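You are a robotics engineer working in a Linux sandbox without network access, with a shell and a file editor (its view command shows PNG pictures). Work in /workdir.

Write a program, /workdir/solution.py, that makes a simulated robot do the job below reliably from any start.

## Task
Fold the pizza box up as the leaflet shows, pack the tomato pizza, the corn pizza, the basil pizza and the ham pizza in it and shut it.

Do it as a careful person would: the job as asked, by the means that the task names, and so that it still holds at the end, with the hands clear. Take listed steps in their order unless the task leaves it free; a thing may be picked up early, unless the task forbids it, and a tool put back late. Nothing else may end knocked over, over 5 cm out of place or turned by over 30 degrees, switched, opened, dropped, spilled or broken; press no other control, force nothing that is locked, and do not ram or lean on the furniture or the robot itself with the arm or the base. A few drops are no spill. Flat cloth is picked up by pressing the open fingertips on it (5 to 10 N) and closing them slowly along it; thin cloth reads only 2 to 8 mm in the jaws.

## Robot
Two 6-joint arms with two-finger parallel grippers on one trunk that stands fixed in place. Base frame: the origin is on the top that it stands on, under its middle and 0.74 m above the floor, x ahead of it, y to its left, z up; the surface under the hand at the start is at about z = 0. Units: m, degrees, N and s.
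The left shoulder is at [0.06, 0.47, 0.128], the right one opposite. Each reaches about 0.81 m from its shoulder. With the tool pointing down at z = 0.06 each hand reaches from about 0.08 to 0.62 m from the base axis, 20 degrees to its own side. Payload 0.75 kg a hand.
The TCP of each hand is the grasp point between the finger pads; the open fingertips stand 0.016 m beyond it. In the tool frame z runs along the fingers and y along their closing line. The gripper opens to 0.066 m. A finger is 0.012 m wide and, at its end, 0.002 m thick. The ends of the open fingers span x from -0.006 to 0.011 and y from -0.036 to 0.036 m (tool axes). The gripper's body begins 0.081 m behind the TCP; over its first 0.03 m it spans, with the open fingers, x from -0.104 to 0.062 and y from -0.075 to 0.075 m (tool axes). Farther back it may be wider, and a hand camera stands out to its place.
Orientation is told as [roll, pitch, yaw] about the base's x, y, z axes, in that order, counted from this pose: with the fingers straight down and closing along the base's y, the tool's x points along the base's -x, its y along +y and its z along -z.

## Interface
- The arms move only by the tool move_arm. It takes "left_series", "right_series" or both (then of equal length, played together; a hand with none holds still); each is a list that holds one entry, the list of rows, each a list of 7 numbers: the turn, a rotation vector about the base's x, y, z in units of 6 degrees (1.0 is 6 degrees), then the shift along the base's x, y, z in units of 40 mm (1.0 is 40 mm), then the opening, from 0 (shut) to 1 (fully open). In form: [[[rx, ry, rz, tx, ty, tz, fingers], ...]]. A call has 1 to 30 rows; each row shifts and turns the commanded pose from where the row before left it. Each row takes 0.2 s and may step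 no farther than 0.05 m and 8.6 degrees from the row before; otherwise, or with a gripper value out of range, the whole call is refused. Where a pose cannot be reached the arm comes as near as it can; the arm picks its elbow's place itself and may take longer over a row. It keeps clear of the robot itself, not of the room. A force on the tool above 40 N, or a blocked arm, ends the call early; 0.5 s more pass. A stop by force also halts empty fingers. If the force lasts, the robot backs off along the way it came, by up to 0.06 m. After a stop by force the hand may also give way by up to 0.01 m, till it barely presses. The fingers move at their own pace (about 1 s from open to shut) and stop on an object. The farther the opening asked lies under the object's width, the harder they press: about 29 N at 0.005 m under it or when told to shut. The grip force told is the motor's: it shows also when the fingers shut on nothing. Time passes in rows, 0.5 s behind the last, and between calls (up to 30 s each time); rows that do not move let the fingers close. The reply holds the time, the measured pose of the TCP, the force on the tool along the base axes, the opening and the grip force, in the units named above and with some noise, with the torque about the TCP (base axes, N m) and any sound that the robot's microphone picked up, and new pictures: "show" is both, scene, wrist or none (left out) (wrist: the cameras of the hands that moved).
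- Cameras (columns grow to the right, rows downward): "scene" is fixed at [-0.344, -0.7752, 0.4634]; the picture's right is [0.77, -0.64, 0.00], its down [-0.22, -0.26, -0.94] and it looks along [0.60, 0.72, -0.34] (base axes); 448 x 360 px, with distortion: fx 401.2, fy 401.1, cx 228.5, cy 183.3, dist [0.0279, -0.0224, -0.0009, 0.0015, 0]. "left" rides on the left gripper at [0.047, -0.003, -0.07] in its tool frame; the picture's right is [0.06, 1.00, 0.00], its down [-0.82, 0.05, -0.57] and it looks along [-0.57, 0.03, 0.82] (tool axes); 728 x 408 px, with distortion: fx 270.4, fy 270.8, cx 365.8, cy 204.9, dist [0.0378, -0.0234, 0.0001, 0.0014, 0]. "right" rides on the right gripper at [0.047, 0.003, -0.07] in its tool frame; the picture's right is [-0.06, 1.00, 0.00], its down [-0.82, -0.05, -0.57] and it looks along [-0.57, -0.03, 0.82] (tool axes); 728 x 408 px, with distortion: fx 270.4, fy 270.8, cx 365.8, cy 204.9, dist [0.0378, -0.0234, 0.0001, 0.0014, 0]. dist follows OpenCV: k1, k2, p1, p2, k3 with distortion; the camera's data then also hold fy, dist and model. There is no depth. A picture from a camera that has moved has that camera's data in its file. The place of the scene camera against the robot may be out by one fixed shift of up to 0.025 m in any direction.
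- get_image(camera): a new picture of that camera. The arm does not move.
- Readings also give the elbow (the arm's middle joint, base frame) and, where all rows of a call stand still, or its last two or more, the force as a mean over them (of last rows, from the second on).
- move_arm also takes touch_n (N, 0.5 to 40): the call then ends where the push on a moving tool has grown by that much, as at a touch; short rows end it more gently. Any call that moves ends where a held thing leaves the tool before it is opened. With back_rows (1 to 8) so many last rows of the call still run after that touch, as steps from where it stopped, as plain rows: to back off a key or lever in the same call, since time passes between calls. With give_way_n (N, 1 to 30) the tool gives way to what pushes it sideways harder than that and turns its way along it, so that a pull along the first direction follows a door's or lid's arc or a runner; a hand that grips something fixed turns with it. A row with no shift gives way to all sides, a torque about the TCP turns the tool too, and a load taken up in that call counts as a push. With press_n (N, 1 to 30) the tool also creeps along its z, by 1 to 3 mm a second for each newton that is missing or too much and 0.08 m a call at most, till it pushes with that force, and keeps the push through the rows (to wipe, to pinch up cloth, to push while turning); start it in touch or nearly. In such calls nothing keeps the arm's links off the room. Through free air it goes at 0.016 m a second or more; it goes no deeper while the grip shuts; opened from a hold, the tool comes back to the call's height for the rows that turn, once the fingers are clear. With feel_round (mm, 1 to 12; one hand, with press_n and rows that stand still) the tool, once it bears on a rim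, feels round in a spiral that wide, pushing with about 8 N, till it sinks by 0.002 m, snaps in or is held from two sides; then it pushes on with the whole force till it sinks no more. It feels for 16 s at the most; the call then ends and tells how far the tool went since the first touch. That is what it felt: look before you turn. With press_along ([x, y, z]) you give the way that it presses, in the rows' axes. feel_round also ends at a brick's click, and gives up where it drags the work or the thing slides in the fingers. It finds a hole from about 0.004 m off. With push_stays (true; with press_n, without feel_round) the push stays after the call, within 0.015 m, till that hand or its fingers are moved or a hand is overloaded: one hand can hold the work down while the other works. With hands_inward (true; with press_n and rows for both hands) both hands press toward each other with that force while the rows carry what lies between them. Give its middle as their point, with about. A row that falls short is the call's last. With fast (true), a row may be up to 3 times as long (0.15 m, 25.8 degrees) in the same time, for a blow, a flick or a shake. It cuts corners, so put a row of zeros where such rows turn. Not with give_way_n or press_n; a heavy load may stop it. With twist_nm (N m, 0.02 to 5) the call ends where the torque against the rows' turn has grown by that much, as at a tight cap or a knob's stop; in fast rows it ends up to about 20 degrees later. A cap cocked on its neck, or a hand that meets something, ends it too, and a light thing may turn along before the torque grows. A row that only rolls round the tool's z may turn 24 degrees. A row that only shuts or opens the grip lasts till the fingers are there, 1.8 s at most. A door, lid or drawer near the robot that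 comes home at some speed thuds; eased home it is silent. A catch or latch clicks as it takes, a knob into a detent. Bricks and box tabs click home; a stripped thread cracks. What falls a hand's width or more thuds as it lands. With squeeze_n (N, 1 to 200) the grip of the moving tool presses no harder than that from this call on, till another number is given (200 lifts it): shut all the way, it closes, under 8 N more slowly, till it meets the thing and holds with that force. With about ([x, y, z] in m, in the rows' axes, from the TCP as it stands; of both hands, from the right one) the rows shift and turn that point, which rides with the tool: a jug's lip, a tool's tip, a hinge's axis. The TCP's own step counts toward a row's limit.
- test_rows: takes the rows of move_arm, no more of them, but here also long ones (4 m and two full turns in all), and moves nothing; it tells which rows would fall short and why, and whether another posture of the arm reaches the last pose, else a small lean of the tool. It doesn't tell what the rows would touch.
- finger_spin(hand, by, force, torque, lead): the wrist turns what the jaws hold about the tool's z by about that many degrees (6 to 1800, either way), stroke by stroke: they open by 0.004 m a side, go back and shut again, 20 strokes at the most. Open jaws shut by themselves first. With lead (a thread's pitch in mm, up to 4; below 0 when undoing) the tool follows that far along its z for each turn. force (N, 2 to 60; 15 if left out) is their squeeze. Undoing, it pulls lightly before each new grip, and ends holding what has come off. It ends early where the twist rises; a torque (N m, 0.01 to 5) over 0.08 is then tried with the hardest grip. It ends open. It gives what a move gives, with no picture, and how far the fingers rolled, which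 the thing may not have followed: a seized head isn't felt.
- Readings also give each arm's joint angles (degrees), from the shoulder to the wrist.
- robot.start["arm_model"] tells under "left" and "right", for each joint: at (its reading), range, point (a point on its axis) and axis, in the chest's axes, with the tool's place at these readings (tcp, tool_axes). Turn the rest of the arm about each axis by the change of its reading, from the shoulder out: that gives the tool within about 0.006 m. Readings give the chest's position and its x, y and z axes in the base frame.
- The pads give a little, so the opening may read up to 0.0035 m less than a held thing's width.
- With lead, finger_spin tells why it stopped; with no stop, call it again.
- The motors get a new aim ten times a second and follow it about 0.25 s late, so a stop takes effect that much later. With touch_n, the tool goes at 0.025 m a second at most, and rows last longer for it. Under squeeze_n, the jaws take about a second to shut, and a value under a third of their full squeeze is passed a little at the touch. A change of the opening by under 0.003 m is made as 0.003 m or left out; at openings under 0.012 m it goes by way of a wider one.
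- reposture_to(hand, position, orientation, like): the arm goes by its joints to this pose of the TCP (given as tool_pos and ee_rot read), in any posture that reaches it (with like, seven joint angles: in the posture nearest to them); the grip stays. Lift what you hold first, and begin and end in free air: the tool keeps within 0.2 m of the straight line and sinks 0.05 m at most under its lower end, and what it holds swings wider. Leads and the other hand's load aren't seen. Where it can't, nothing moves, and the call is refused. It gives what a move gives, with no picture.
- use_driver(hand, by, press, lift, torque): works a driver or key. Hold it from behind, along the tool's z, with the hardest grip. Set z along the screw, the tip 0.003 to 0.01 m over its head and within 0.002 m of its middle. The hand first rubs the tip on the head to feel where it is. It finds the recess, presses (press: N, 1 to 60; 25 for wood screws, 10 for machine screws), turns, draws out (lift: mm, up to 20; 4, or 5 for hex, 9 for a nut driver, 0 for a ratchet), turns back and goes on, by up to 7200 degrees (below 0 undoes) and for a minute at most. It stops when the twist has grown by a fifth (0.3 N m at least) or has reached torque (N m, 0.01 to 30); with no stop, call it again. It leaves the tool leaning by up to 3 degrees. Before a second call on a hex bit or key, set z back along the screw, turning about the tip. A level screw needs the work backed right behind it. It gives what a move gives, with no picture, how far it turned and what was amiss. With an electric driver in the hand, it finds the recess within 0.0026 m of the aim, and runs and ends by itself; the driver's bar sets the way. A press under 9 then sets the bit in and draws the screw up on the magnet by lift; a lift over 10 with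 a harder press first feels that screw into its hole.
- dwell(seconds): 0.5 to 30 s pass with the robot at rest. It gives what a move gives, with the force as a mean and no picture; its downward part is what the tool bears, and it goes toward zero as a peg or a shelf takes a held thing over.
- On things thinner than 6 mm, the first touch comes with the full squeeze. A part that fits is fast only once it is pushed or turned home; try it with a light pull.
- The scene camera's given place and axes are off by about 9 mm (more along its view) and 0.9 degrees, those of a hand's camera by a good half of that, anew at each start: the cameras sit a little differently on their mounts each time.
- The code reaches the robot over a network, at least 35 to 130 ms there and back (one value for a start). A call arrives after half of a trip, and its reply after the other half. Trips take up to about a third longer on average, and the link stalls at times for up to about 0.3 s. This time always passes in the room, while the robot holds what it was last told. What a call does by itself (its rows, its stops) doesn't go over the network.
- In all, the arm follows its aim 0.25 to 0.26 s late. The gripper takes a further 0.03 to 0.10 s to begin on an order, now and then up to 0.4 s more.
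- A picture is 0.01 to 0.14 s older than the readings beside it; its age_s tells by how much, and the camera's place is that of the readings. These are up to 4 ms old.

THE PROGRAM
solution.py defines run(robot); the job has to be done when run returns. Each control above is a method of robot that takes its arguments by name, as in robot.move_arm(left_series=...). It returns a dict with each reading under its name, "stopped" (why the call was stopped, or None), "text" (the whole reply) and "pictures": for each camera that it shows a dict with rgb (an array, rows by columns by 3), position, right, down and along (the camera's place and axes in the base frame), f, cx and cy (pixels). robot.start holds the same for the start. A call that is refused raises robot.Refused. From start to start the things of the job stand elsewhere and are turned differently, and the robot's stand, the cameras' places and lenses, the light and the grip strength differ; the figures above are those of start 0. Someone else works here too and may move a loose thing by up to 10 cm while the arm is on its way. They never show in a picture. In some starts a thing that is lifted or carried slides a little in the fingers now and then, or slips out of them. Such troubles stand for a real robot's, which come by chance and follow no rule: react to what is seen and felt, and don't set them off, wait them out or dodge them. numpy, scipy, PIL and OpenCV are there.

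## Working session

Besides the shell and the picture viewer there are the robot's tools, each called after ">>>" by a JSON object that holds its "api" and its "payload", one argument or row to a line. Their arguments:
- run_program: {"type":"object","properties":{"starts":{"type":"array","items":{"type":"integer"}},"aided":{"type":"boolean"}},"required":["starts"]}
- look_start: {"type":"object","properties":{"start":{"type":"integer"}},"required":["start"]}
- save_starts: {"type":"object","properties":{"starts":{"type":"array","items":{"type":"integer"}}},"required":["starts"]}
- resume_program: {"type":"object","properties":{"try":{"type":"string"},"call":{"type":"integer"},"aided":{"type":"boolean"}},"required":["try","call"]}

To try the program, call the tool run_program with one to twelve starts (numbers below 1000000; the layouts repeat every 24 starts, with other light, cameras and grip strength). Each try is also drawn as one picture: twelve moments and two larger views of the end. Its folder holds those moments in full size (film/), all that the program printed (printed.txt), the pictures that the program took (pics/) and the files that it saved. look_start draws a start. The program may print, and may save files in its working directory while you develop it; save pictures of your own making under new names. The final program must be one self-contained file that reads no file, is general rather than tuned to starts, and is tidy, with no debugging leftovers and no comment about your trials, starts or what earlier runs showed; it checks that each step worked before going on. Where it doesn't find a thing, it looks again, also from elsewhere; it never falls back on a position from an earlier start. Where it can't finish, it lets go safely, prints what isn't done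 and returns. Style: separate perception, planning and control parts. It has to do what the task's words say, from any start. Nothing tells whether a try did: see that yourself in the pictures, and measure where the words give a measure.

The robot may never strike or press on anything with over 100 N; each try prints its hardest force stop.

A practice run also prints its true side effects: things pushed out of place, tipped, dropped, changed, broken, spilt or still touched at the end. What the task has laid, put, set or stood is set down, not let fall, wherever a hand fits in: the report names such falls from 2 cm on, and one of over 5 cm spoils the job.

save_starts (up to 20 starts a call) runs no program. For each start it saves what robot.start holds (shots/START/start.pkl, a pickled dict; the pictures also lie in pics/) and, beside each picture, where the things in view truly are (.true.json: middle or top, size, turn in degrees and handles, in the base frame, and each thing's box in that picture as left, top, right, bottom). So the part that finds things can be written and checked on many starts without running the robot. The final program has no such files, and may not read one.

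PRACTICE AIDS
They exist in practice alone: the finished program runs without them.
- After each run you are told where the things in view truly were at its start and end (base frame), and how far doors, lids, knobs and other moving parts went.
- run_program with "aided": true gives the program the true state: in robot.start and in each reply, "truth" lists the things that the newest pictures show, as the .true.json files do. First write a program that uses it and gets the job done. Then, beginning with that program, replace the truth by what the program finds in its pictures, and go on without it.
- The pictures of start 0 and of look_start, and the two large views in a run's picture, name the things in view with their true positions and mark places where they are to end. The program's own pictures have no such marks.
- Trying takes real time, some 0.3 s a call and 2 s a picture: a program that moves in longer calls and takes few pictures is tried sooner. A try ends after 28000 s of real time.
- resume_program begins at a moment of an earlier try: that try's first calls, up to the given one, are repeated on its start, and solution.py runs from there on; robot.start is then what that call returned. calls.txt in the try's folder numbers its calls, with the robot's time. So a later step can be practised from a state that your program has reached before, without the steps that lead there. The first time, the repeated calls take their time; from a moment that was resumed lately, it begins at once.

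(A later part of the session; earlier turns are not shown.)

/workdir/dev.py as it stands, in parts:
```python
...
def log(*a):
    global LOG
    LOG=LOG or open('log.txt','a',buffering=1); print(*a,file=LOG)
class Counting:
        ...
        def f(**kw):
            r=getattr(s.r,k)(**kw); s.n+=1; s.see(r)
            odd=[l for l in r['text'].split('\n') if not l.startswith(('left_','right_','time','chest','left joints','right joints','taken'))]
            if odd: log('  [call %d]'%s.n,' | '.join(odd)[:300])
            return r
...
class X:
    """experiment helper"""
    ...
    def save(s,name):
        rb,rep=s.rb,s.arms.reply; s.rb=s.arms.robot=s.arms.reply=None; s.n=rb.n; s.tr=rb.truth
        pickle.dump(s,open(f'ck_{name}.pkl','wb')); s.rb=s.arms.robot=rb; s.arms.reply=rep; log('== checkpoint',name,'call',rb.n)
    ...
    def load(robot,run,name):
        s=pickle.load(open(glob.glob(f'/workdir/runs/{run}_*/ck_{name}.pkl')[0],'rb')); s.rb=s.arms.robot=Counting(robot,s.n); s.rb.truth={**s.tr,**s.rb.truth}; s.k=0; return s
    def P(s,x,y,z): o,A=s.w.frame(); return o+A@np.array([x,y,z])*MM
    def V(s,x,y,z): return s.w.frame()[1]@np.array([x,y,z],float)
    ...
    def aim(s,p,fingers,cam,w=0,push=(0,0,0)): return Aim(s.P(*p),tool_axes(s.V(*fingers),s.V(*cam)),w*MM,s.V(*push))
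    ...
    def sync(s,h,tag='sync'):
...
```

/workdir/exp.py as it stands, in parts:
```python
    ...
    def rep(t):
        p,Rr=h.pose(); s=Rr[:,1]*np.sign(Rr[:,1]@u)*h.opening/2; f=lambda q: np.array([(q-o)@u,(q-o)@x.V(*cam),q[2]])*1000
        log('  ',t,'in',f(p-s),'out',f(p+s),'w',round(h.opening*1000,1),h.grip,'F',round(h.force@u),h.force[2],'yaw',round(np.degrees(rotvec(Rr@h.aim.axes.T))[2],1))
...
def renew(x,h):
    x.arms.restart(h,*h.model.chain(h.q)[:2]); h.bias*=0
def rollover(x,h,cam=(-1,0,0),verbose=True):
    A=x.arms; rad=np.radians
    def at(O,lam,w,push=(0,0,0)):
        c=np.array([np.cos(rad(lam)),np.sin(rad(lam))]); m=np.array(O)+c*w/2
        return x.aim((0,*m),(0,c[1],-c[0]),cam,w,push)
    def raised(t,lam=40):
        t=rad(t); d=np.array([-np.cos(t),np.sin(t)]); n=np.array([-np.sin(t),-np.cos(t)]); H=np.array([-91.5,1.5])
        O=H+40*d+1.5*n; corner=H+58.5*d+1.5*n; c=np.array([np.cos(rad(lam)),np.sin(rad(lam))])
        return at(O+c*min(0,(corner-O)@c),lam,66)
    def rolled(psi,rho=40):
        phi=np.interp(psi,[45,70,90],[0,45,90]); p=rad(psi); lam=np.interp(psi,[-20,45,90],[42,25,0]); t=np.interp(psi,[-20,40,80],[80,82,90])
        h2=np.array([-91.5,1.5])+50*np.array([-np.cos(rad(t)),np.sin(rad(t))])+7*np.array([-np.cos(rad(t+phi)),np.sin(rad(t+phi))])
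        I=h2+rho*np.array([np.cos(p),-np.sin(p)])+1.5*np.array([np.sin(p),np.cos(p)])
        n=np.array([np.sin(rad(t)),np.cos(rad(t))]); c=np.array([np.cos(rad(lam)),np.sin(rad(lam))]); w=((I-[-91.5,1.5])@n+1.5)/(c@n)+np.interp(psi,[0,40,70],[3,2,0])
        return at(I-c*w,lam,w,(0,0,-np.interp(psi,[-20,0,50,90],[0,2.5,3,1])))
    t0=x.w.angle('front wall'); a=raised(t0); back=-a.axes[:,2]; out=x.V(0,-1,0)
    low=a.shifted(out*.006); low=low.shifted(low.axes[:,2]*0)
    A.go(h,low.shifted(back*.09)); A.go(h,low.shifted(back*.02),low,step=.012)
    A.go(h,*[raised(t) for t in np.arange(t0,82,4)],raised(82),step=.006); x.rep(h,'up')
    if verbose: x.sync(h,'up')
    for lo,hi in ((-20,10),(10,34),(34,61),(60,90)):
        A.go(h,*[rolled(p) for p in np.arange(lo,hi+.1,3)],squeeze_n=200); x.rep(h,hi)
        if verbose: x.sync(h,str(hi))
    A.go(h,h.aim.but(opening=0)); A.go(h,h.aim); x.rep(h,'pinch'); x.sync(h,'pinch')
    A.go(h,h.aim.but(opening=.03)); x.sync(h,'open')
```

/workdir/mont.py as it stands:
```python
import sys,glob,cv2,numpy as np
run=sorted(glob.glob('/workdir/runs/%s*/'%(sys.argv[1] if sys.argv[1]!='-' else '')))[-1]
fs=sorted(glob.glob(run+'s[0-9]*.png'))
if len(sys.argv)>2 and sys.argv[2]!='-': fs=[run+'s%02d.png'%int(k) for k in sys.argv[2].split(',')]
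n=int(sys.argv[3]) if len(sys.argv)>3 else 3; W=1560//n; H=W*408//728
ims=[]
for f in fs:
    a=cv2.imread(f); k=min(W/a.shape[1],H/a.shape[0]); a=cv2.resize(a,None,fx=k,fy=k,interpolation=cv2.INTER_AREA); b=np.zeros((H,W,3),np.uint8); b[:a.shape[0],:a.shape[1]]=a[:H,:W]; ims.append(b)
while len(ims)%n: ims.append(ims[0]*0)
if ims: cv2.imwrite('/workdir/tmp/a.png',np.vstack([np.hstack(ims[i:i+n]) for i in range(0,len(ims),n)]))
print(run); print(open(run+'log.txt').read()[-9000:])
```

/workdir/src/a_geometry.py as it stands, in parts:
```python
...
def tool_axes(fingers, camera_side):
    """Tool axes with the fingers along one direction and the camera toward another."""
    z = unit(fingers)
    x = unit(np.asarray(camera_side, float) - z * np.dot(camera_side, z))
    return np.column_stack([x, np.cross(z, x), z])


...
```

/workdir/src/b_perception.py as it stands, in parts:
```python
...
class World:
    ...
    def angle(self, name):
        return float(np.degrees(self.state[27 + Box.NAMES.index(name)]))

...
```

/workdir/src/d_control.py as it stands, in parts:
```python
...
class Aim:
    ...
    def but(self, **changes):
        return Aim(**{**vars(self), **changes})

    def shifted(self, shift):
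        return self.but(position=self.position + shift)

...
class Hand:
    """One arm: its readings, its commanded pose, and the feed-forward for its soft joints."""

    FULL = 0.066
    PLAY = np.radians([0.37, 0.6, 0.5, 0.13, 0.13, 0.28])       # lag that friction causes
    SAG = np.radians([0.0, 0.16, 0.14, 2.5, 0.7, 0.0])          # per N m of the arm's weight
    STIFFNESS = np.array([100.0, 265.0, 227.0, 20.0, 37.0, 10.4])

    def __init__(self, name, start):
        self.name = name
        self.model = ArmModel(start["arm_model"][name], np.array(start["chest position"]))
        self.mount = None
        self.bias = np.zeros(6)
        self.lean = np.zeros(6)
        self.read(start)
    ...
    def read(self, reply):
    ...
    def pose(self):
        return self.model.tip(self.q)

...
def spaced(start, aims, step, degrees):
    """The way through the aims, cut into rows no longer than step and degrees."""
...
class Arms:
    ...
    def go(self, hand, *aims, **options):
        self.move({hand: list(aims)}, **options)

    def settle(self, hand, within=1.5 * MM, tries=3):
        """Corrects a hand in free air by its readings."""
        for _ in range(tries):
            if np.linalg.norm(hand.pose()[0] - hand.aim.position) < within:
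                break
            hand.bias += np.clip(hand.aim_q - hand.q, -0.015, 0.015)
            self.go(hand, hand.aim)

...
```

View /workdir/tmp/a.png

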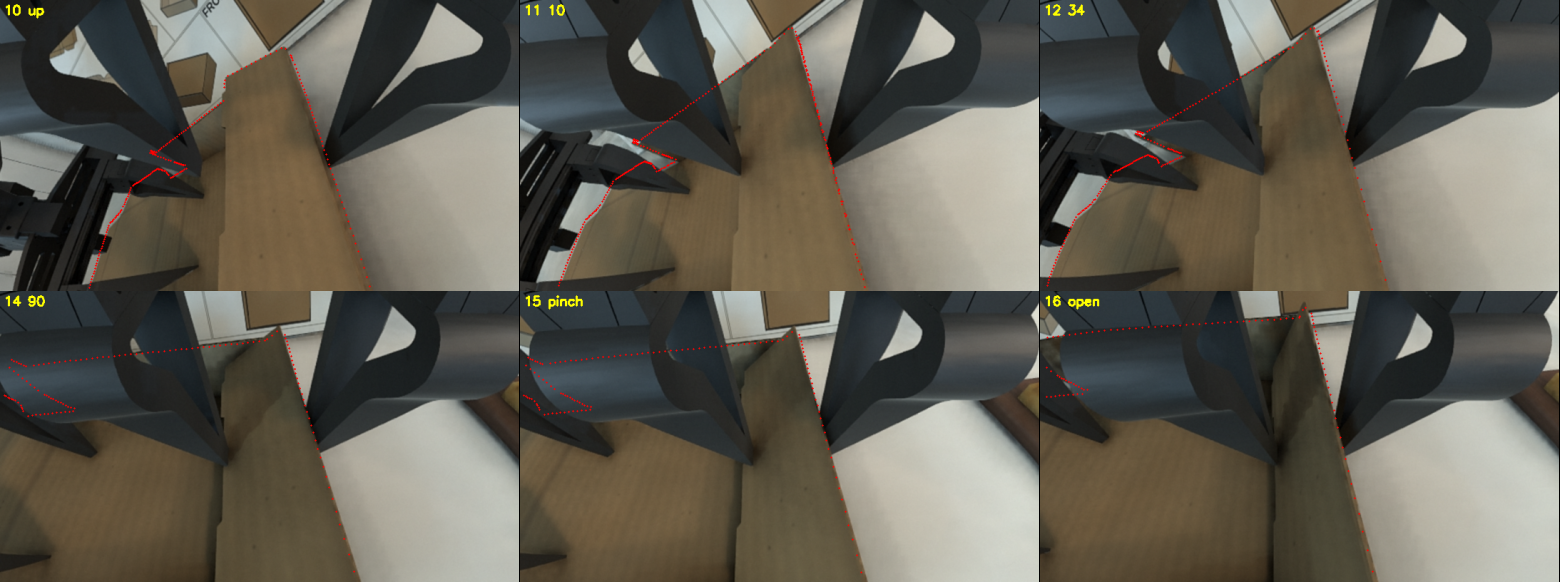

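```bash
cd /workdir && python3 - <<'E'
s=open('exp.py').read()
s=s.replace("t=np.interp(psi,[-20,40,80],[80,82,90])","t=90")
s=s.replace("phi=np.interp(psi,[45,70,90],[0,45,90])","phi=np.interp(psi,[52,70,90],[0,45,90])")
s=s.replace("np.interp(psi,[0,40,70],[3,2,0])","np.interp(psi,[0,40,70],[1,1,0])")
s=s.replace("A.go(h,low.shifted(back*.09)); A.go(h,low.shifted(back*.02),low,step=.012)","A.go(h,low.shifted(back*.09)); A.go(h,low.shifted(back*.02),low,step=.012); A.settle(h)")
s=s.replace("np.arange(t0,82,4)],raised(82)","np.arange(t0,90,4)],raised(90)")
s=s.replace("((-20,10),(10,34),(34,61),(60,90))","((-15,18),(18,45),(45,63),(63,75),(75,90))").replace("3)],squeeze_n=200); x.rep(h,hi)","3)],squeeze_n=15); x.rep(h,hi)")
open('exp.py','w').write(s)
E
cat > solution.py <<'E'
import sys; sys.path.insert(0,'/workdir')
from exp import *
def run(robot):
    x=X.load(robot,'039','front'); A=x.arms; F,L=x.F,x.L
    rollover(x,F); x.save('rolled'); x.sync('scene')
E
```

```text
(no output)
```

>>> {"api": "resume_program", "payload": {
  "try": "039_start0",
  "call": 298,
  "aided": true
}}

```text
start 0: the program ran to its end; ended at 600 s after 23 calls; force stops 0; side effects: pizza box is still touched; pizza box roll is still touched; pizza box inner is still touched; picture: runs/040_start0/film.png
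truly, at the start (base frame, m): pizza box middle [0.188, 0.071, 0.002], turned 29.0 degrees; tomato pizza middle [0.112, -0.203, 0.021], turned -85.0 degrees; pizza box inside top [0.187, 0.072, 0.003], turned 29.0 degrees; corn pizza middle [0.115, -0.297, 0.021], turned -2.0 degrees; basil pizza middle [0.219, -0.292, 0.021], turned 94.0 degrees; ham pizza middle [0.215, -0.198, 0.021], turned 179.0 degrees; pizza box right lid wing middle [0.164, 0.322, 0.002], turned to 0.0 degrees (shut 90.0, open 0.0); wooden serving board middle [0.165, -0.247, 0.006], turned -88.0 degrees; pizza box right back ear middle [0.229, 0.227, 0.002], turned to 0.0 degrees (shut 90.0, open 0.0); leaflet middle [0.462, 0.102, 0.133], turned -88.0 degrees
truly, at the end (base frame, m): pizza box middle [0.207, 0.085, 0.001], turned -1.0 degrees; tomato pizza middle [0.112, -0.203, 0.021], turned -85.0 degrees; pizza box inside top [0.207, 0.086, 0.003], turned -1.0 degrees; corn pizza middle [0.115, -0.297, 0.021], turned -2.0 degrees; basil pizza middle [0.219, -0.292, 0.021], turned 94.0 degrees; ham pizza middle [0.215, -0.198, 0.021], turned 179.0 degrees; pizza box front wall middle [0.206, -0.017, 0.024], turned to 65.5 degrees (shut 90.0, open 0.0); pizza box inner wall middle [0.206, -0.006, 0.054], turned to 110.3 degrees (shut 90.0, open 0.0); pizza box wall top middle [0.205, -0.029, 0.05], turned to 2.6 degrees (shut 90.0, open 0.0); pizza box right front ear middle [0.264, -0.006, 0.027], turned to 87.5 degrees (shut 90.0, open 0.0); pizza box left front ear middle [0.148, -0.004, 0.027], turned to 87.4 degrees (shut 90.0, open 0.0); pizza box back wall middle [0.208, 0.201, 0.001], turned to 0.1 degrees (shut 90.0, open 0.0); pizza box right side middle [0.294, 0.084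, 0.027], turned to 88.5 degrees (shut 90.0, open 0.0); pizza box left side middle [0.12, 0.086, 0.027], turned to 88.2 degrees (shut 90.0, open 0.0); pizza box right back ear middle [0.31, 0.196, 0.026], turned to -30.7 degrees (shut 90.0, open 0.0); pizza box left back ear middle [0.107, 0.198, 0.026], turned to -29.4 degrees (shut 90.0, open 0.0)
truly, parts that move: pizza box right lid wing turns from 90 (shut) to 0 (open) degrees: 0 at the start, 0 to 0 on the way, 0 at the end; pizza box right back ear turns from 90 (shut) to 0 (open) degrees: 0 at the start, -30.8 to 0 on the way, -30.7 at the end; pizza box back wall turns from 90 (shut) to 0 (open) degrees: 0.1 at the start, 0 to 0.1 on the way, 0.1 at the end; pizza box right side turns from 90 (shut) to 0 (open) degrees: 87.2 at the start, 87.2 to 91.9 on the way, 88.5 at the end; pizza box left back ear turns from 90 (shut) to 0 (open) degrees: -29.5 at the start, -29.5 to -29.4 on the way, -29.4 at the end; pizza box left side turns from 90 (shut) to 0 (open) degrees: 85.2 at the start, 85.1 to 88.3 on the way, 88.2 at the end; pizza box left front ear turns from 90 (shut) to 0 (open) degrees: 88.1 at the start, 87.2 to 88.4 on the way, 87.4 at the end; pizza box right front ear turns from 90 (shut) to 0 (open) degrees: 86.6 at the start, 84.5 to 90.3 on the way, 87.5 at the end
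```

```bash
cd /workdir && python3 mont.py - - 3
```

```text
/workdir/runs/040_start0/
up F tip [  0.2 -73.7  62.2] err [ 0.2 -5.9 -0.5] [-0.4  0.3 -0.3] w 66.1 0.7 force [-0.9 -4.9  1.2]
   sync 0 up {'inner wall': 87, 'wall top': 1, 'front wall': 82, 'far front ear': 89, 'near front ear': 88, 'far wall': 89, 'near wall': 85, 'far back ear': -31, 'near back ear': -29} box [ 0.  -1.  -0.5] 0.0 tilt 0
18 F tip [  0.8 -82.6  30.3] err [ 0.8 -9.2 -4.5] [-1.4  0.  -0.3] w 48.6 0.7 force [ 0.2 -3.9 -0.1]
   sync 1 18 {'inner wall': 88, 'front wall': 58, 'far front ear': 87, 'near front ear': 87, 'far wall': 89, 'near wall': 88, 'far back ear': -31, 'near back ear': -29} box [ 0.   0.  -0.5] 0.0 tilt 0
45 F tip [  1.3 -85.   23.4] err [ 1.3 -7.1 -0.5] [-1.  -0.5 -0.1] w 41.8 13.0 force [-0.6 -6.   3.2]
   sync 2 45 {'front wall': 57, 'inner wall': 96, 'far front ear': 87, 'near front ear': 87, 'far wall': 89, 'near wall': 88, 'far back ear': -31, 'near back ear': -29} box [ 0.   0.  -0.5] 0.0 tilt 0
63 F tip [  1.5 -86.4  19.5] err [ 1.5 -5.4  0.1] [-0.7 -1.  -0.1] w 41.4 12.7 force [-0.4 -3.9  0.7]
   sync 3 63 {'front wall': 60, 'inner wall': 101, 'wall top': 2, 'far front ear': 87, 'near front ear': 87, 'far wall': 88, 'near wall': 88, 'far back ear': -31, 'near back ear': -29} box [-0.   1.  -0.5] 0.0 tilt 0
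75 F tip [  1.6 -87.9  18.1] err [ 1.6 -4.4  2.3] [-0.2 -1.   0.1] w 41.4 12.9 force [-2.2 -3.6  1.9]
   sync 4 75 {'front wall': 64, 'inner wall': 104, 'wall top': 2, 'far front ear': 87, 'near front ear': 87, 'far wall': 88, 'near wall': 88, 'far back ear': -31, 'near back ear': -29} box [ 0.   0.  -0.5] 0.0 tilt 0
90 F tip [  1.7 -91.6  14.8] err [ 1.7 -3.6  3.3] [-0.4 -1.3  0.2] w 41.4 12.5 force [-0.7 -3.7  1.6]
   sync 5 90 {'front wall': 65, 'inner wall': 110, 'wall top': 3, 'far front ear': 88, 'near front ear': 87, 'far wall': 88, 'near wall': 88, 'far back ear': -31, 'near back ear': -29} box [ 0.   0.  -0.5] 0.0 tilt 0
pinch F tip [  1.8 -91.6  14.8] err [ 1.8 -3.6  3.3] [-0.5 -1.5  0.2] w 41.4 12.7 force [-0.2 -3.5  0.3]
   sync 6 pinch {'front wall': 66, 'inner wall': 110, 'wall top': 3, 'far front ear': 88, 'near front ear': 87, 'far wall': 88, 'near wall': 88, 'far back ear': -31, 'near back ear': -29} box [ 0.   0.  -0.5] 0.0 tilt 0
   sync 7 open {'front wall': 66, 'inner wall': 110, 'wall top': 3, 'far front ear': 88, 'near front ear': 87, 'far wall': 88, 'near wall': 88, 'far back ear': -31, 'near back ear': -29} box [ 0.   0.  -0.5] 0.0 tilt 0
== checkpoint rolled call 320
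   sync 8 sync {'front wall': 66, 'inner wall': 110, 'wall top': 3, 'far front ear': 88, 'near front ear': 87, 'far wall': 88, 'near wall': 88, 'far back ear': -31, 'near back ear': -29} box [ 0.   0.  -0.5] 0.0 tilt 0
```

```bash
cd /workdir && python3 - <<'E'
s=open('src/d_control.py').read()
s=s.replace('''    def settle(self''','''    def track(self, hand, *aims, step=0.004, degrees=4.0, rows=3, **options):
        """Goes through the aims in short calls, and after each makes up for what the load has bent the arm."""
        series = spaced(hand.aim, aims, step, degrees)
        for first in range(0, len(series), rows):
            self.go(hand, *series[first:first + rows], **options)
            hand.bias = np.clip(hand.bias + 0.7 * (hand.aim_q - hand.q), -hand.MOST_BIAS, hand.MOST_BIAS)

    def settle(self''')
s=s.replace('''    STIFFNESS = np''','''    MOST_BIAS = np.radians([1.5, 1.2, 1.2, 3.0, 2.5, 2.0])
    STIFFNESS = np''')
open('src/d_control.py','w').write(s)
s=open('exp.py').read()
s=s[:s.index('def rollover')]+'''def rollover(x,h,cam=(-1,0,0),verbose=True,lam0=33,high=35):
    A=x.arms; rad=np.radians
    def at(O,lam,w,push=(0,0,0)):
        c=np.array([np.cos(rad(lam)),np.sin(rad(lam))]); m=np.array(O)+c*w/2
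        return x.aim((0,*m),(0,c[1],-c[0]),cam,w,push)
    def raised(t,force=2.5):
        t=rad(t); d=np.array([-np.cos(t),np.sin(t)]); n=np.array([-np.sin(t),-np.cos(t)]); H=np.array([-91.5,1.5])
        O=H+(high-1.5)*d+1.5*n; corner=H+58.5*d+1.5*n; c=np.array([np.cos(rad(lam0)),np.sin(rad(lam0))])
        return at(O+c*min(0,(corner-O)@c),lam0,66,(0,*(-n*force)))
    def rolled(psi,rho=36):
        phi=np.interp(psi,[52,70,90],[0,45,90]); p=rad(psi)
        h2=np.array([-91.5,51.5])+7*np.array([np.sin(rad(phi)),np.cos(rad(phi))])
        I=h2+rho*np.array([np.cos(p),-np.sin(p)])+1.5*np.array([np.sin(p),np.cos(p)])
        O=np.array([-93,min(high,I[1])]); v=I-O
        return at(O,np.degrees(np.arctan2(v[1],v[0])),np.hypot(*v),(0,np.interp(psi,[0,15],[2.5,0]),-np.interp(psi,[0,10,50,90],[0,2.5,2.5,0])))
    t0=x.w.angle('front wall'); a=raised(t0,0); back=-a.axes[:,2]; out=x.V(0,-1,0)
    low=a.shifted(out*.006)
    A.go(h,low.shifted(back*.09)); A.go(h,low.shifted(back*.02),low,step=.012)
    A.track(h,*[raised(t) for t in np.arange(t0,90,4)],*[raised(90)]*4,rows=4); x.rep(h,'up')
    if verbose: x.sync(h,'up')
    for lo,hi in ((-6,18),(18,45),(45,63),(63,75),(75,90)):
        A.track(h,*[rolled(p) for p in np.arange(lo,hi+.1,3)],squeeze_n=15); x.rep(h,hi)
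        if verbose: x.sync(h,str(hi))
    A.go(h,h.aim.but(opening=0),squeeze_n=200); A.go(h,h.aim); x.rep(h,'pinch'); x.sync(h,'pinch')
    A.go(h,h.aim.but(opening=.03)); x.sync(h,'open')
'''
open('exp.py','w').write(s)
E
```

```text
(no output)
```

>>> {"api": "resume_program", "payload": {
  "try": "039_start0",
  "call": 298,
  "aided": true
}}

```text
start 0: the program ran to its end; ended at 613 s after 36 calls; force stops 0; side effects: pizza box is still touched; pizza box inner is still touched; picture: runs/041_start0/film.png
truly, at the start (base frame, m): pizza box middle [0.188, 0.071, 0.002], turned 29.0 degrees; tomato pizza middle [0.112, -0.203, 0.021], turned -85.0 degrees; pizza box inside top [0.187, 0.072, 0.003], turned 29.0 degrees; corn pizza middle [0.115, -0.297, 0.021], turned -2.0 degrees; basil pizza middle [0.219, -0.292, 0.021], turned 94.0 degrees; ham pizza middle [0.215, -0.198, 0.021], turned 179.0 degrees; pizza box right lid wing middle [0.164, 0.322, 0.002], turned to 0.0 degrees (shut 90.0, open 0.0); wooden serving board middle [0.165, -0.247, 0.006], turned -88.0 degrees; pizza box right back ear middle [0.229, 0.227, 0.002], turned to 0.0 degrees (shut 90.0, open 0.0); leaflet middle [0.462, 0.102, 0.133], turned -88.0 degrees
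truly, at the end (base frame, m): pizza box middle [0.207, 0.082, 0.002], turned -1.0 degrees; tomato pizza middle [0.112, -0.203, 0.021], turned -85.0 degrees; pizza box inside top [0.207, 0.084, 0.003], turned -1.0 degrees; corn pizza middle [0.115, -0.297, 0.021], turned -2.0 degrees; basil pizza middle [0.219, -0.292, 0.021], turned 94.0 degrees; ham pizza middle [0.215, -0.198, 0.021], turned 179.0 degrees; pizza box inner wall middle [0.206, 0.005, 0.035], turned to 116.4 degrees (shut 90.0, open 0.0); pizza box front wall middle [0.206, -0.01, 0.027], turned to 89.1 degrees (shut 90.0, open 0.0); pizza box wall top middle [0.206, -0.008, 0.054], turned to 39.2 degrees (shut 90.0, open 0.0); pizza box right front ear middle [0.263, -0.007, 0.027], turned to 89.6 degrees (shut 90.0, open 0.0); pizza box left front ear middle [0.148, -0.005, 0.028], turned to 89.5 degrees (shut 90.0, open 0.0); pizza box back wall middle [0.21, 0.199, 0.002], turned to -0.0 degrees (shut 90.0, open 0.0); pizza box right side middle [0.294, 0.081, 0.027], turned to 88.9 degrees (shut 90.0, open 0.0); pizza box left side middle [0.12, 0.084, 0.027], turned to 87.7 degrees (shut 90.0, open 0.0); pizza box left back ear middle [0.108, 0.197, 0.026], turned to -29.4 degrees (shut 90.0, open 0.0); pizza box right back ear middle [0.311, 0.193, 0.026], turned to -30.7 degrees (shut 90.0, open 0.0)
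truly, parts that move: pizza box right lid wing turns from 90 (shut) to 0 (open) degrees: 0 at the start, 0 to 0 on the way, 0 at the end; pizza box right back ear turns from 90 (shut) to 0 (open) degrees: 0 at the start, -30.7 to 0 on the way, -30.7 at the end; pizza box back wall turns from 90 (shut) to 0 (open) degrees: 0.1 at the start, 0 to 0.1 on the way, -0 at the end; pizza box right side turns from 90 (shut) to 0 (open) degrees: 89.4 at the start, 88.6 to 89.4 on the way, 88.9 at the end; pizza box left side turns from 90 (shut) to 0 (open) degrees: 85.2 at the start, 85.1 to 87.7 on the way, 87.7 at the end; pizza box left back ear turns from 90 (shut) to 0 (open) degrees: -29.4 at the start, -29.4 to -29.4 on the way, -29.4 at the end; pizza box right front ear turns from 90 (shut) to 0 (open) degrees: 85.7 at the start, 85.7 to 90 on the way, 89.6 at the end; pizza box left front ear turns from 90 (shut) to 0 (open) degrees: 87.4 at the start, 87.4 to 90.1 on the way, 89.5 at the end
```

```bash
cd /workdir && python3 mont.py - - 3
```

```text
/workdir/runs/041_start0/
up F tip [  0.2 -65.3  52.3] err [ 0.2  0.  -0.7] [-0.2  0.1 -0.1] w 66.1 1.0 force [-0.6 -5.  -1.7]
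   sync 0 up {'inner wall': 87, 'wall top': 1, 'front wall': 90, 'far front ear': 90, 'near front ear': 90, 'far wall': 89, 'near wall': 85, 'far back ear': -31, 'near back ear': -29} box [ 0.  -1.  -0.5] 0.0 tilt 0
18 F tip [ -0.  -77.5  40. ] err [-0.  -2.6 -1.9] [-0.3 -0.2 -0. ] w 37.6 0.6 force [ 0.1 -4.8  0. ]
   sync 1 18 {'wall top': 3, 'inner wall': 111, 'front wall': 84, 'far front ear': 89, 'near front ear': 89, 'far wall': 89, 'near wall': 85, 'far back ear': -31, 'near back ear': -29} box [-0.   1.  -0.5] 0.0 tilt 0
  [call 317] stopped in row 1 (right hand): the held thing left the tool; the commanded pose is now the measured one
45 F tip [  0.1 -78.3  35.4] err [0.1 0.7 1.3] [ 0.  -0.2  0.2] w 28.5 2.8 force [-0.3 -2.   0.7]
   sync 2 45 {'inner wall': 128, 'wall top': 4, 'front wall': 90, 'far front ear': 90, 'near front ear': 90, 'far wall': 89, 'near wall': 85, 'far back ear': -31, 'near back ear': -29} box [0.  0.  0.5] 0.0 tilt 0
63 F tip [ -1.5 -79.8  28.7] err [-1.5  2.   2.4] [0.6 0.1 0. ] w 23.9 9.8 force [ 0.1 -0.6  8.5]
   sync 3 63 {'inner wall': 130, 'wall top': 16, 'front wall': 90, 'far front ear': 90, 'near front ear': 90, 'far wall': 89, 'near wall': 86, 'far back ear': -31, 'near back ear': -29} box [-0.   1.   0.5] 0.0 tilt 0
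75 F tip [ -1.3 -82.8  25.6] err [-1.3  1.2  4.6] [ 0.2 -0.   0.1] w 19.4 10.3 force [-2.1 -5.  11. ]
   sync 4 75 {'inner wall': 128, 'wall top': 28, 'front wall': 90, 'far front ear': 90, 'near front ear': 90, 'far wall': 89, 'near wall': 87, 'far back ear': -31, 'near back ear': -29} box [0.  0.  0.5] 0.0 tilt 0
90 F tip [ -1.1 -86.   19.8] err [-1.1  2.   4.3] [ 0.7 -0.2  0.4] w 12.2 11.6 force [-1.4 -1.2 13.2]
   sync 5 90 {'inner wall': 124, 'front wall': 90, 'wall top': 48, 'far front ear': 90, 'near front ear': 90, 'far wall': 89, 'near wall': 87, 'far back ear': -31, 'near back ear': -29} box [0.  0.  0.5] 0.0 tilt 0
pinch F tip [ -1.  -87.7  18.5] err [-1.   0.3  3. ] [ 0.4 -0.   0.2] w 8.0 28.4 force [-3.1 -2.2  9.6]
   sync 6 pinch {'inner wall': 121, 'front wall': 91, 'wall top': 58, 'far front ear': 90, 'near front ear': 90, 'far wall': 89, 'near wall': 88, 'far back ear': -31, 'near back ear': -29} box [0.  0.  0.5] 0.0 tilt 0
   sync 7 open {'inner wall': 116, 'front wall': 89, 'wall top': 39, 'far front ear': 90, 'near front ear': 90, 'far wall': 89, 'near wall': 88, 'near back ear': -29, 'far back ear': -31} box [ 0.1 -4.   0.5] 0.0 tilt 0
== checkpoint rolled call 333
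   sync 8 sync {'inner wall': 116, 'front wall': 89, 'wall top': 39, 'far front ear': 90, 'near front ear': 90, 'far wall': 89, 'near wall': 88, 'near back ear': -29, 'far back ear': -31} box [0.  0.  0.5] 0.0 tilt 0
```

```bash
cd /workdir && python3 - <<'E'
s=open('exp.py').read()
s=s.replace("((-6,18),(18,45),(45,63),(63,75),(75,90))","((-6,45),(45,69))")
s=s[:s.index("    A.go(h,h.aim.but(opening=0),squeeze_n=200); A.go(h,h.aim); x.rep(h,'pinch')")]+'''    x.save('pinch')
    return at
def rub(x,h,cam=(-1,0,0),sq=16,z0=24,push=24):
    A=x.arms; at=lambda z,f: x.aim((0,-88,z),(0,0,-1),cam,0,(0,0,-f))
    A.go(h,at(z0,5),squeeze_n=sq); A.go(h,at(z0,5)); x.rep(h,'pinch'); x.sync(h,'pinch')
    for z in np.linspace(z0,8,4):
        A.track(h,at(z,push)); x.rep(h,z); x.sync(h,'rub')
    A.go(h,at(8,10),squeeze_n=200); A.go(h,at(8,10)); x.rep(h,'hard'); x.sync(h,'hard')
    A.go(h,at(10,0).but(opening=.04)); x.sync(h,'open')
'''
open('exp.py','w').write(s)
E
cat > solution.py <<'E'
import sys; sys.path.insert(0,'/workdir')
from exp import *
def run(robot):
    x=X.load(robot,'039','front'); A=x.arms; F,L=x.F,x.L
    rollover(x,F); rub(x,F); x.save('rolled')
E
```

```text
(no output)
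```

>>> {"api": "resume_program", "payload": {
  "try": "039_start0",
  "call": 298,
  "aided": true
}}

```text
start 0: the program ran to its end; ended at 617 s after 42 calls; force stops 0; side effects: pizza box is still touched; pizza box inner is still touched; picture: runs/042_start0/film.png
truly, at the start (base frame, m): pizza box middle [0.188, 0.071, 0.002], turned 29.0 degrees; tomato pizza middle [0.112, -0.203, 0.021], turned -85.0 degrees; pizza box inside top [0.187, 0.072, 0.003], turned 29.0 degrees; corn pizza middle [0.115, -0.297, 0.021], turned -2.0 degrees; basil pizza middle [0.219, -0.292, 0.021], turned 94.0 degrees; ham pizza middle [0.215, -0.198, 0.021], turned 179.0 degrees; pizza box right lid wing middle [0.164, 0.322, 0.002], turned to 0.0 degrees (shut 90.0, open 0.0); wooden serving board middle [0.165, -0.247, 0.006], turned -88.0 degrees; pizza box right back ear middle [0.229, 0.227, 0.002], turned to 0.0 degrees (shut 90.0, open 0.0); leaflet middle [0.462, 0.102, 0.133], turned -88.0 degrees
truly, at the end (base frame, m): pizza box middle [0.206, 0.085, 0.001], turned -1.0 degrees; tomato pizza middle [0.112, -0.203, 0.021], turned -85.0 degrees; pizza box inside top [0.206, 0.087, 0.003], turned -1.0 degrees; corn pizza middle [0.115, -0.297, 0.021], turned -2.0 degrees; basil pizza middle [0.219, -0.292, 0.021], turned 94.0 degrees; ham pizza middle [0.215, -0.198, 0.021], turned 179.0 degrees; pizza box front wall middle [0.205, -0.007, 0.027], turned to 89.3 degrees (shut 90.0, open 0.0); pizza box inner wall middle [0.205, 0.007, 0.033], turned to 115.8 degrees (shut 90.0, open 0.0); pizza box wall top middle [0.205, -0.005, 0.054], turned to 43.8 degrees (shut 90.0, open 0.0); pizza box right front ear middle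 [0.263, -0.004, 0.027], turned to 89.6 degrees (shut 90.0, open 0.0); pizza box left front ear middle [0.147, -0.002, 0.028], turned to 89.5 degrees (shut 90.0, open 0.0); pizza box back wall middle [0.208, 0.202, 0.002], turned to 0.1 degrees (shut 90.0, open 0.0); pizza box right side middle [0.293, 0.084, 0.027], turned to 88.8 degrees (shut 90.0, open 0.0); pizza box left side middle [0.119, 0.087, 0.027], turned to 87.9 degrees (shut 90.0, open 0.0); pizza box right back ear middle [0.309, 0.196, 0.026], turned to -30.7 degrees (shut 90.0, open 0.0); pizza box left back ear middle [0.107, 0.199, 0.026], turned to -29.3 degrees (shut 90.0, open 0.0)
truly, parts that move: pizza box right lid wing turns from 90 (shut) to 0 (open) degrees: 0 at the start, 0 to 0 on the way, 0 at the end; pizza box right back ear turns from 90 (shut) to 0 (open) degrees: 0 at the start, -30.7 to 0 on the way, -30.7 at the end; pizza box back wall turns from 90 (shut) to 0 (open) degrees: 0.1 at the start, 0.1 to 0.2 on the way, 0.1 at the end; pizza box right side turns from 90 (shut) to 0 (open) degrees: 89.4 at the start, 88.5 to 89.4 on the way, 88.8 at the end; pizza box left side turns from 90 (shut) to 0 (open) degrees: 85.2 at the start, 85.1 to 87.9 on the way, 87.9 at the end; pizza box left back ear turns from 90 (shut) to 0 (open) degrees: -29.4 at the start, -29.4 to -29.3 on the way, -29.3 at the end; pizza box right front ear turns from 90 (shut) to 0 (open) degrees: 85.7 at the start, 85.7 to 91.4 on the way, 89.6 at the end; pizza box left front ear turns from 90 (shut) to 0 (open) degrees: 87.4 at the start, 87.4 to 90.6 on the way, 89.5 at the end
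```

```bash
cd /workdir && python3 mont.py - - 3 | cut -c1-190
```

```text
/workdir/runs/042_start0/
up F tip [ -1.  -65.1  52.7] err [-1.   0.2 -0.2] [-0.1  0.2 -0.1] w 66.1 0.4 force [ 1.3 -5.7 -1.4]
   sync 0 up {'inner wall': 87, 'wall top': 1, 'front wall': 90, 'far front ear': 90, 'near front ear': 90, 'far wall': 89, 'near wall': 85, 'far back ear': -31, 'near back ear': -29} box [ 
  [call 314] stopped in row 3 (right hand): the held thing left the tool; the commanded pose is now the measured one
  [call 316] stopped in row 2 (right hand): the held thing left the tool; the commanded pose is now the measured one
45 F tip [ -0.2 -78.5  34.6] err [-0.2  0.5  0.5] [ 0.1  0.4 -0.2] w 27.7 2.7 force [-1.3 -6.4  1.9]
   sync 1 45 {'inner wall': 128, 'wall top': 6, 'front wall': 90, 'far front ear': 90, 'near front ear': 90, 'far wall': 88, 'near wall': 85, 'far back ear': -31, 'near back ear': -29} box [
69 F tip [  0.4 -80.7  31.5] err [0.4 2.  7.9] [ 0.8 -0.2  0. ] w 22.4 11.6 force [-0.2 -5.7 13.6]
   sync 2 69 {'wall top': 16, 'inner wall': 129, 'front wall': 90, 'far front ear': 90, 'near front ear': 90, 'far wall': 88, 'near wall': 86, 'far back ear': -31, 'near back ear': -29} box 
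== checkpoint pinch call 322
pinch F tip [  0.4 -83.5  28.5] err [0.4 4.5 4.5] [ 1.2 -0.1  0.4] w 17.1 13.6 force [0.7 2.1 8.5]
   sync 3 pinch {'wall top': 31, 'inner wall': 127, 'front wall': 90, 'far front ear': 90, 'near front ear': 90, 'far wall': 88, 'near wall': 87, 'far back ear': -31, 'near back ear': -29} b
24.0 F tip [  0.1 -87.9  12.6] err [  0.1   0.1 -11.4] [-0.5  0.1  0.4] w 8.4 17.0 force [ 1.5  8.4 13.5]
   sync 4 rub {'inner wall': 120, 'front wall': 90, 'wall top': 60, 'far front ear': 90, 'near front ear': 90, 'far wall': 89, 'near wall': 88, 'far back ear': -31, 'near back ear': -29} box
18.666666666666668 F tip [  0.1 -87.9  12.5] err [ 0.1  0.1 -6.2] [-0.4  0.1 -0.1] w 8.4 17.2 force [ 3.6 13.4 11.6]
   sync 5 rub {'inner wall': 120, 'front wall': 90, 'wall top': 60, 'far front ear': 90, 'near front ear': 90, 'far wall': 89, 'near wall': 88, 'far back ear': -31, 'near back ear': -29} box
13.333333333333334 F tip [  0.  -87.9  12.5] err [ 0.   0.1 -0.8] [-0.4 -0.  -0.1] w 8.4 17.3 force [ 2.1 11.1 14.5]
   sync 6 rub {'inner wall': 120, 'front wall': 90, 'wall top': 60, 'far front ear': 90, 'near front ear': 90, 'far wall': 89, 'near wall': 88, 'far back ear': -31, 'near back ear': -29} box
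8.0 F tip [  0.1 -87.9  12.3] err [0.1 0.1 4.3] [ 0.5 -0.2 -0.1] w 8.4 17.6 force [ 2.3  7.2 21.5]
   sync 7 rub {'front wall': 90, 'inner wall': 119, 'wall top': 60, 'far front ear': 90, 'near front ear': 90, 'far wall': 89, 'near wall': 88, 'far back ear': -31, 'near back ear': -29} box
hard F tip [  0.8 -87.9  12.3] err [0.8 0.1 4.3] [ 0.4 -0.1 -0.1] w 8.4 28.9 force [1.2 6.8 0.5]
   sync 8 hard {'front wall': 90, 'inner wall': 119, 'wall top': 60, 'far front ear': 90, 'near front ear': 90, 'far wall': 89, 'near wall': 88, 'far back ear': -31, 'near back ear': -29} bo
   sync 9 open {'front wall': 89, 'inner wall': 116, 'wall top': 44, 'far front ear': 90, 'near front ear': 90, 'far wall': 89, 'near wall': 88, 'far back ear': -31, 'near back ear': -29} bo
== checkpoint rolled call 340
```

```bash
cd /workdir && cat >> exp.py <<'E'
def presstop(x,h,f=26,hold=8,cam=(0,-1,0),y=-87):
    A=x.arms; at=lambda z,f=0: x.aim((0,y,z),(0,0,-1),cam,66,(0,0,-f))
    A.go(h,at(80),at(64)); A.settle(h); A.go(h,at(58),step=.004)
    for k,(z,p) in enumerate(((57,8),(56,16),(54,f))):
        A.track(h,at(z,p)); x.rep(h,p); x.sync(h,'press')
    x.rb.dwell(seconds=hold); x.sync(h,'press'); A.go(h,at(56,0),at(80)); h.bias*=0; x.sync(h,'off')
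def repinch(x,h,cam=(-1,0,0)):
    A=x.arms; at=lambda z,w,f=0: x.aim((0,-94+w/2 if w>12 else -88,z),(0,0,-1),cam,w,(0,0,-f))
    A.go(h,at(85,50).shifted(x.V(0,-.006,0))); A.go(h,at(20,50).shifted(x.V(0,-.006,0))); A.settle(h)
    A.track(h,*[at(20,w) for w in np.arange(50,7,-4)],squeeze_n=200); A.go(h,at(20,0,10)); A.go(h,h.aim); x.rep(h,'pinch'); x.sync(h,'pinch')
    A.go(h,at(20,0).but(opening=.05)); A.go(h,at(85,0).but(opening=.05)); h.bias*=0; x.sync(h,'free')
E
cat > solution.py <<'E'
import sys; sys.path.insert(0,'/workdir')
from exp import *
def run(robot):
    x=X.load(robot,'042','rolled'); A=x.arms; F,L=x.F,x.L
    x.angles=lambda T=None: {k[:7]:round(t['now']) for k,t in x.rb.fresh.items() if 'now' in t and k in('front wall','wall top','inner wall')}
    F.bias*=0; A.go(F,F.aim.but(opening=.06)); A.go(F,F.aim.shifted(UP*.08)); x.sync(F,'free')
    presstop(x,F); repinch(x,F); presstop(x,F,hold=1)
E
```

```text
(no output)
```

>>> {"api": "resume_program", "payload": {
  "try": "042_start0",
  "call": 340,
  "aided": true
}}

```text
start 0: the program ran to its end; ended at 676 s after 50 calls; force stops 0; side effects: pizza box is still touched; picture: runs/043_start0/film.png
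truly, at the start (base frame, m): pizza box middle [0.188, 0.071, 0.002], turned 29.0 degrees; tomato pizza middle [0.112, -0.203, 0.021], turned -85.0 degrees; pizza box inside top [0.187, 0.072, 0.003], turned 29.0 degrees; corn pizza middle [0.115, -0.297, 0.021], turned -2.0 degrees; basil pizza middle [0.219, -0.292, 0.021], turned 94.0 degrees; ham pizza middle [0.215, -0.198, 0.021], turned 179.0 degrees; pizza box right lid wing middle [0.164, 0.322, 0.002], turned to 0.0 degrees (shut 90.0, open 0.0); wooden serving board middle [0.165, -0.247, 0.006], turned -88.0 degrees; pizza box right back ear middle [0.229, 0.227, 0.002], turned to 0.0 degrees (shut 90.0, open 0.0); leaflet middle [0.462, 0.102, 0.133], turned -88.0 degrees
truly, at the end (base frame, m): pizza box middle [0.207, 0.085, 0.002], turned -1.0 degrees; tomato pizza middle [0.112, -0.203, 0.021], turned -85.0 degrees; pizza box inside top [0.207, 0.087, 0.003], turned -1.0 degrees; corn pizza middle [0.115, -0.297, 0.021], turned -2.0 degrees; basil pizza middle [0.219, -0.292, 0.021], turned 94.0 degrees; ham pizza middle [0.215, -0.198, 0.021], turned 179.0 degrees; pizza box back wall middle [0.208, 0.202, 0.002], turned to 0.0 degrees (shut 90.0, open 0.0); pizza box inner wall middle [0.205, -0.014, 0.052], turned to 87.5 degrees (shut 90.0, open 0.0); pizza box right side middle [0.294, 0.084, 0.027], turned to 88.8 degrees (shut 90.0, open 0.0); pizza box left side middle [0.119, 0.087, 0.027], turned to 87.9 degrees (shut 90.0, open 0.0); pizza box wall top middle [0.205, -0.038, 0.044], turned to 29.5 degrees (shut 90.0, open 0.0); pizza box right back ear middle [0.31, 0.196, 0.026], turned to -30.6 degrees (shut 90.0, open 0.0); pizza box left back ear middle [0.107, 0.2, 0.026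], turned to -29.3 degrees (shut 90.0, open 0.0); pizza box front wall middle [0.205, -0.022, 0.021], turned to 52.0 degrees (shut 90.0, open 0.0); pizza box right front ear middle [0.263, -0.005, 0.027], turned to 86.6 degrees (shut 90.0, open 0.0); pizza box left front ear middle [0.147, -0.003, 0.028], turned to 87.6 degrees (shut 90.0, open 0.0)
truly, parts that move: pizza box right lid wing turns from 90 (shut) to 0 (open) degrees: 0 at the start, 0 to 0 on the way, 0 at the end; pizza box right back ear turns from 90 (shut) to 0 (open) degrees: 0 at the start, -30.7 to 0 on the way, -30.6 at the end; pizza box back wall turns from 90 (shut) to 0 (open) degrees: 0.1 at the start, 0 to 0.2 on the way, 0 at the end; pizza box right side turns from 90 (shut) to 0 (open) degrees: 89.4 at the start, 88.5 to 89.4 on the way, 88.8 at the end; pizza box left side turns from 90 (shut) to 0 (open) degrees: 85.2 at the start, 85.1 to 87.9 on the way, 87.9 at the end; pizza box left back ear turns from 90 (shut) to 0 (open) degrees: -29.4 at the start, -29.4 to -29.3 on the way, -29.3 at the end; pizza box right front ear turns from 90 (shut) to 0 (open) degrees: 85.7 at the start, 85.7 to 91.4 on the way, 86.6 at the end; pizza box left front ear turns from 90 (shut) to 0 (open) degrees: 87.4 at the start, 87.4 to 90.6 on the way, 87.6 at the end
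```

```bash
cd /workdir && python3 mont.py - - 4 | cut -c1-190
```

```text
/workdir/runs/043_start0/
   sync 0 free {'inner w': 88, 'wall to': 30, 'front w': 52} box [ 0.   0.  -0.5] 0.0 tilt 0
8 F tip [  0.4 -83.3  65.3] err [0.4 3.7 8.3] [ 1.4 -0.3  0.4] w 65.7 0.0 force [-0.5 -3.8 20.8]
   sync 1 press {'inner w': 88, 'wall to': 30, 'front w': 52} box [-0.   1.  -0.5] 0.0 tilt 0
16 F tip [  0.5 -84.1  65.1] err [0.5 2.9 9.1] [ 1.4 -0.3  0.4] w 65.7 0.1 force [-1.8 -8.6 26.6]
   sync 2 press {'inner w': 88, 'wall to': 30, 'front w': 52} box [ 0.   0.  -0.5] 0.0 tilt 0
26 F tip [  1.9 -82.7  65. ] err [ 1.9  4.3 11. ] [ 1.9 -0.6  0.3] w 65.7 0.0 force [0.6 4.8 3.9]
   sync 3 press {'inner w': 88, 'wall to': 30, 'front w': 52} box [0.  0.  0.5] 0.0 tilt 0
   sync 4 press {'inner w': 88, 'wall to': 30, 'front w': 52} box [ 0.  -1.   0.5] 0.0 tilt 0
   sync 5 off {'inner w': 88, 'wall to': 30, 'front w': 52} box [0.  0.  0.5] 0.0 tilt 0
pinch F tip [ 11.4 -64.6  70.8] err [11.4 23.4 50.8] [-0.5 -6.8  0.1] w 0.0 22.5 force [-0.8 -0.5  0.7]
   sync 6 pinch {'inner w': 88, 'wall to': 30, 'front w': 52} box [0.  0.  0.5] 0.0 tilt 0
   sync 7 free {'inner w': 88, 'wall to': 30, 'front w': 52} box [0.  0.  0.5] 0.0 tilt 0
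8 F tip [  1.9 -84.2  73.3] err [ 1.9  2.8 16.3] [ 2.4 -0.9 -0.4] w 66.1 0.0 force [-0.   0.4  0.7]
   sync 8 press {'inner w': 88, 'wall to': 30, 'front w': 52} box [0.  0.  0.5] 0.0 tilt 0
16 F tip [  1.6 -83.3  77. ] err [ 1.6  3.7 21. ] [ 2.3 -0.7 -0.5] w 66.1 0.1 force [-0.7 -2.8  0.1]
   sync 9 press {'inner w': 88, 'wall to': 30, 'front w': 52} box [0.  0.  0.5] 0.0 tilt 0
26 F tip [  0.3 -86.2  66.6] err [ 0.3  0.8 12.6] [ 1.3 -0.4  0.1] w 66.1 0.0 force [-1.7 -1.3  2.1]
   sync 10 press {'inner w': 88, 'wall to': 30, 'front w': 52} box [0.  0.  0.5] 0.0 tilt 0
   sync 11 press {'inner w': 88, 'wall to': 30, 'front w': 52} box [0.  0.  0.5] 0.0 tilt 0
   sync 12 off {'inner w': 88, 'wall to': 30, 'front w': 52} box [1.  0.  0.5] 0.0 tilt 0
```

```bash
cd /workdir && tail -52 runs/043_start0/calls.txt | cut -c1-200 | head -30; python3 mont.py - 0,1,3,6,8,10 3 >/dev/null
```

```text
339 616.8 s move_arm
340 616.9 s get_image
341 617.8 s move_arm
342 619.0 s move_arm
343 619.0 s get_image
344 622.6 s move_arm
345 623.4 s move_arm
346 624.1 s move_arm
347 624.9 s move_arm
348 626.0 s move_arm
349 627.2 s move_arm
350 627.3 s get_image
351 628.5 s move_arm
352 628.5 s get_image
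353 629.8 s move_arm
354 631.0 s move_arm
355 631.1 s get_image
356 639.7 s dwell
357 639.7 s get_image
358 642.3 s move_arm
359 642.4 s get_image
360 646.3 s move_arm
361 647.5 s move_arm
362 648.2 s move_arm
363 649.0 s move_arm
364 649.7 s move_arm
365 651.4 s move_arm
366 652.5 s move_arm
367 653.7 s move_arm
368 654.9 s move_arm
```

View /workdir/tmp/a.png

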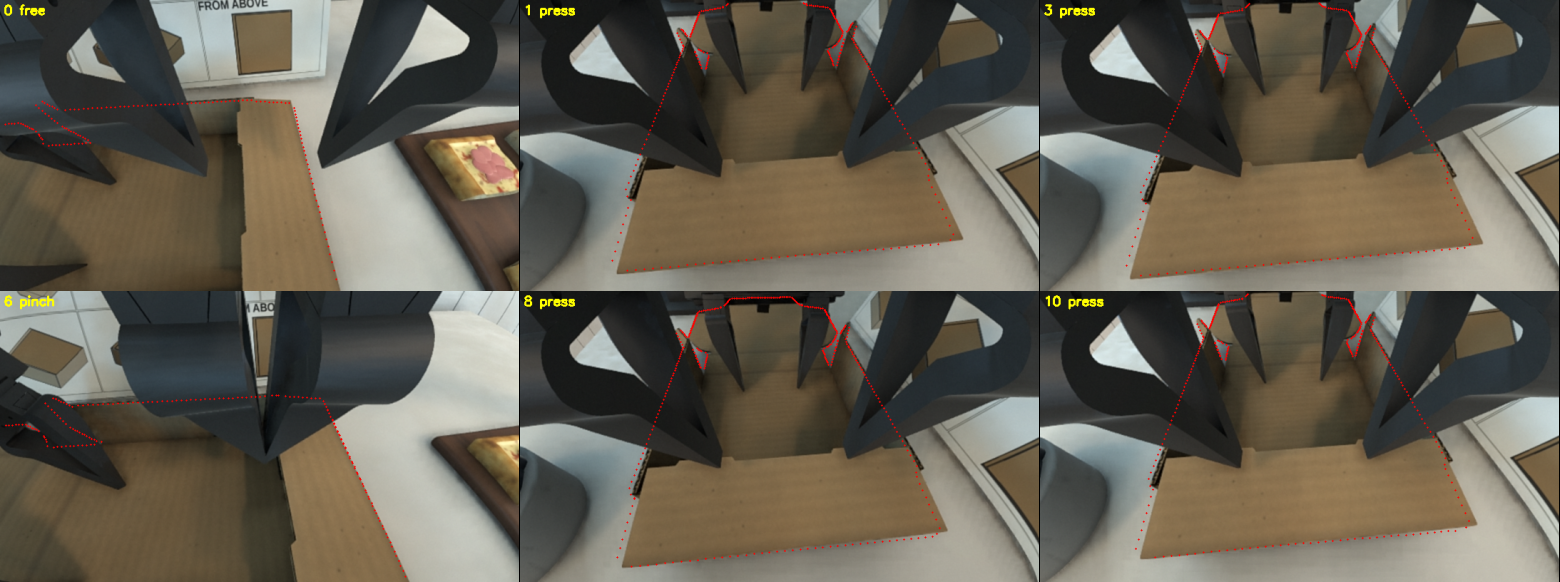

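```bash
cd /workdir && python3 - <<'E'
s=open('dev.py').read()
s=s.replace("            odd=[l","            open('texts.txt','a').write('--- %d %s\\n%s\\n'%(s.n,k,r['text']))\n            odd=[l")
open('dev.py','w').write(s)
E
cat >> exp.py <<'E'
def first(x,h,name,R,cam,along=0,d=5,press=18,sq=13,sq2=6,pull=6,pull2=2,switch=4,rolls=(8,12,16,22,30),over=4):
    A=x.arms; _,mid,out,_=Box.PANELS[name]; u=x.V(*out,0); o=x.P(*mid,3)+x.V(*cam)*along*MM
    def at(roll,w,under=0,press=press,pull=0):
        r=np.radians(roll); c=u*np.cos(r)+UP*np.sin(r); ax=tool_axes(u*np.sin(r)-UP*np.cos(r),x.V(*cam))
        return Aim(o-u*d*MM+c*w/2*MM,ax,max(0,w-under)*MM,-press*UP-pull*u,-w/2*MM*np.sign(ax[:,1]@c))
    def rep(t):
        p,Rr=h.pose(); s=Rr[:,1]*np.sign(Rr[:,1]@u)*h.opening/2; f=lambda q: np.array([(q-o)@u,(q-o)@x.V(*cam),q[2]])*1000
        log('  ',t,'in',f(p-s),'out',f(p+s),'w',round(h.opening*1000,1),h.grip,'F',round(h.force@u),h.force[2]); x.sync(h,str(t))
    r0=-3; a=at(r0,66,press=0); w=d+R
    A.go(h,a.shifted(UP*.025),a.shifted(UP*.008)); A.settle(h); A.go(h,at(r0,66,press=2),step=.004); h.bias*=0
    w-=over; A.go(h,at(r0,w,press=2),at(r0,w,press=2),squeeze_n=9)
    A.go(h,at(r0,w),at(r0,w-1,7,pull=pull),at(r0,w-1,7,pull=pull),squeeze_n=sq); rep('sq')
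    A.go(h,at(-2,w-1,7,pull=pull),at(-.5,w-1,7,pull=pull),at(switch,w-1,7,pull=pull),degrees=3); rep(switch)
    for r in rolls:
        A.go(h,at(r,w-1,7,pull=pull2),degrees=3,squeeze_n=sq2); rep(r)
    w=h.opening*1000; top=r; h.aim=h.aim.but(opening=min(66,w+3.5)*MM); a=at(top,66,press=0); A.go(h,at(top,min(66,w+3.5),press=2),a,a.shifted(UP*.03+u*.004),a.shifted(UP*.07))
E
cat > solution.py <<'E'
import sys; sys.path.insert(0,'/workdir')
from exp import *
def run(robot):
    x=X.load(robot,'038','ears'); A=x.arms; F,L=x.F,x.L
    x.angles=lambda T=None: {k[:7]:t['now'] for k,t in x.rb.fresh.items() if 'now' in t and k in('front wall','wall top','inner wall')}
    see=lambda: (A.go(L,x.aim((0,-110,140),(0,-.1,-1),(-1,0,0),66)),x.sync(L))
    A.go(L,x.aim((0,0,160),(0,0,-1),(0,1,0),66)); renew(x,L); see()
    first(x,L,'wall top',56.5,(-1,0,0),d=5,switch=2,rolls=(4,7,10,14,20,28)); see()
E
```

```text
(no output)
```

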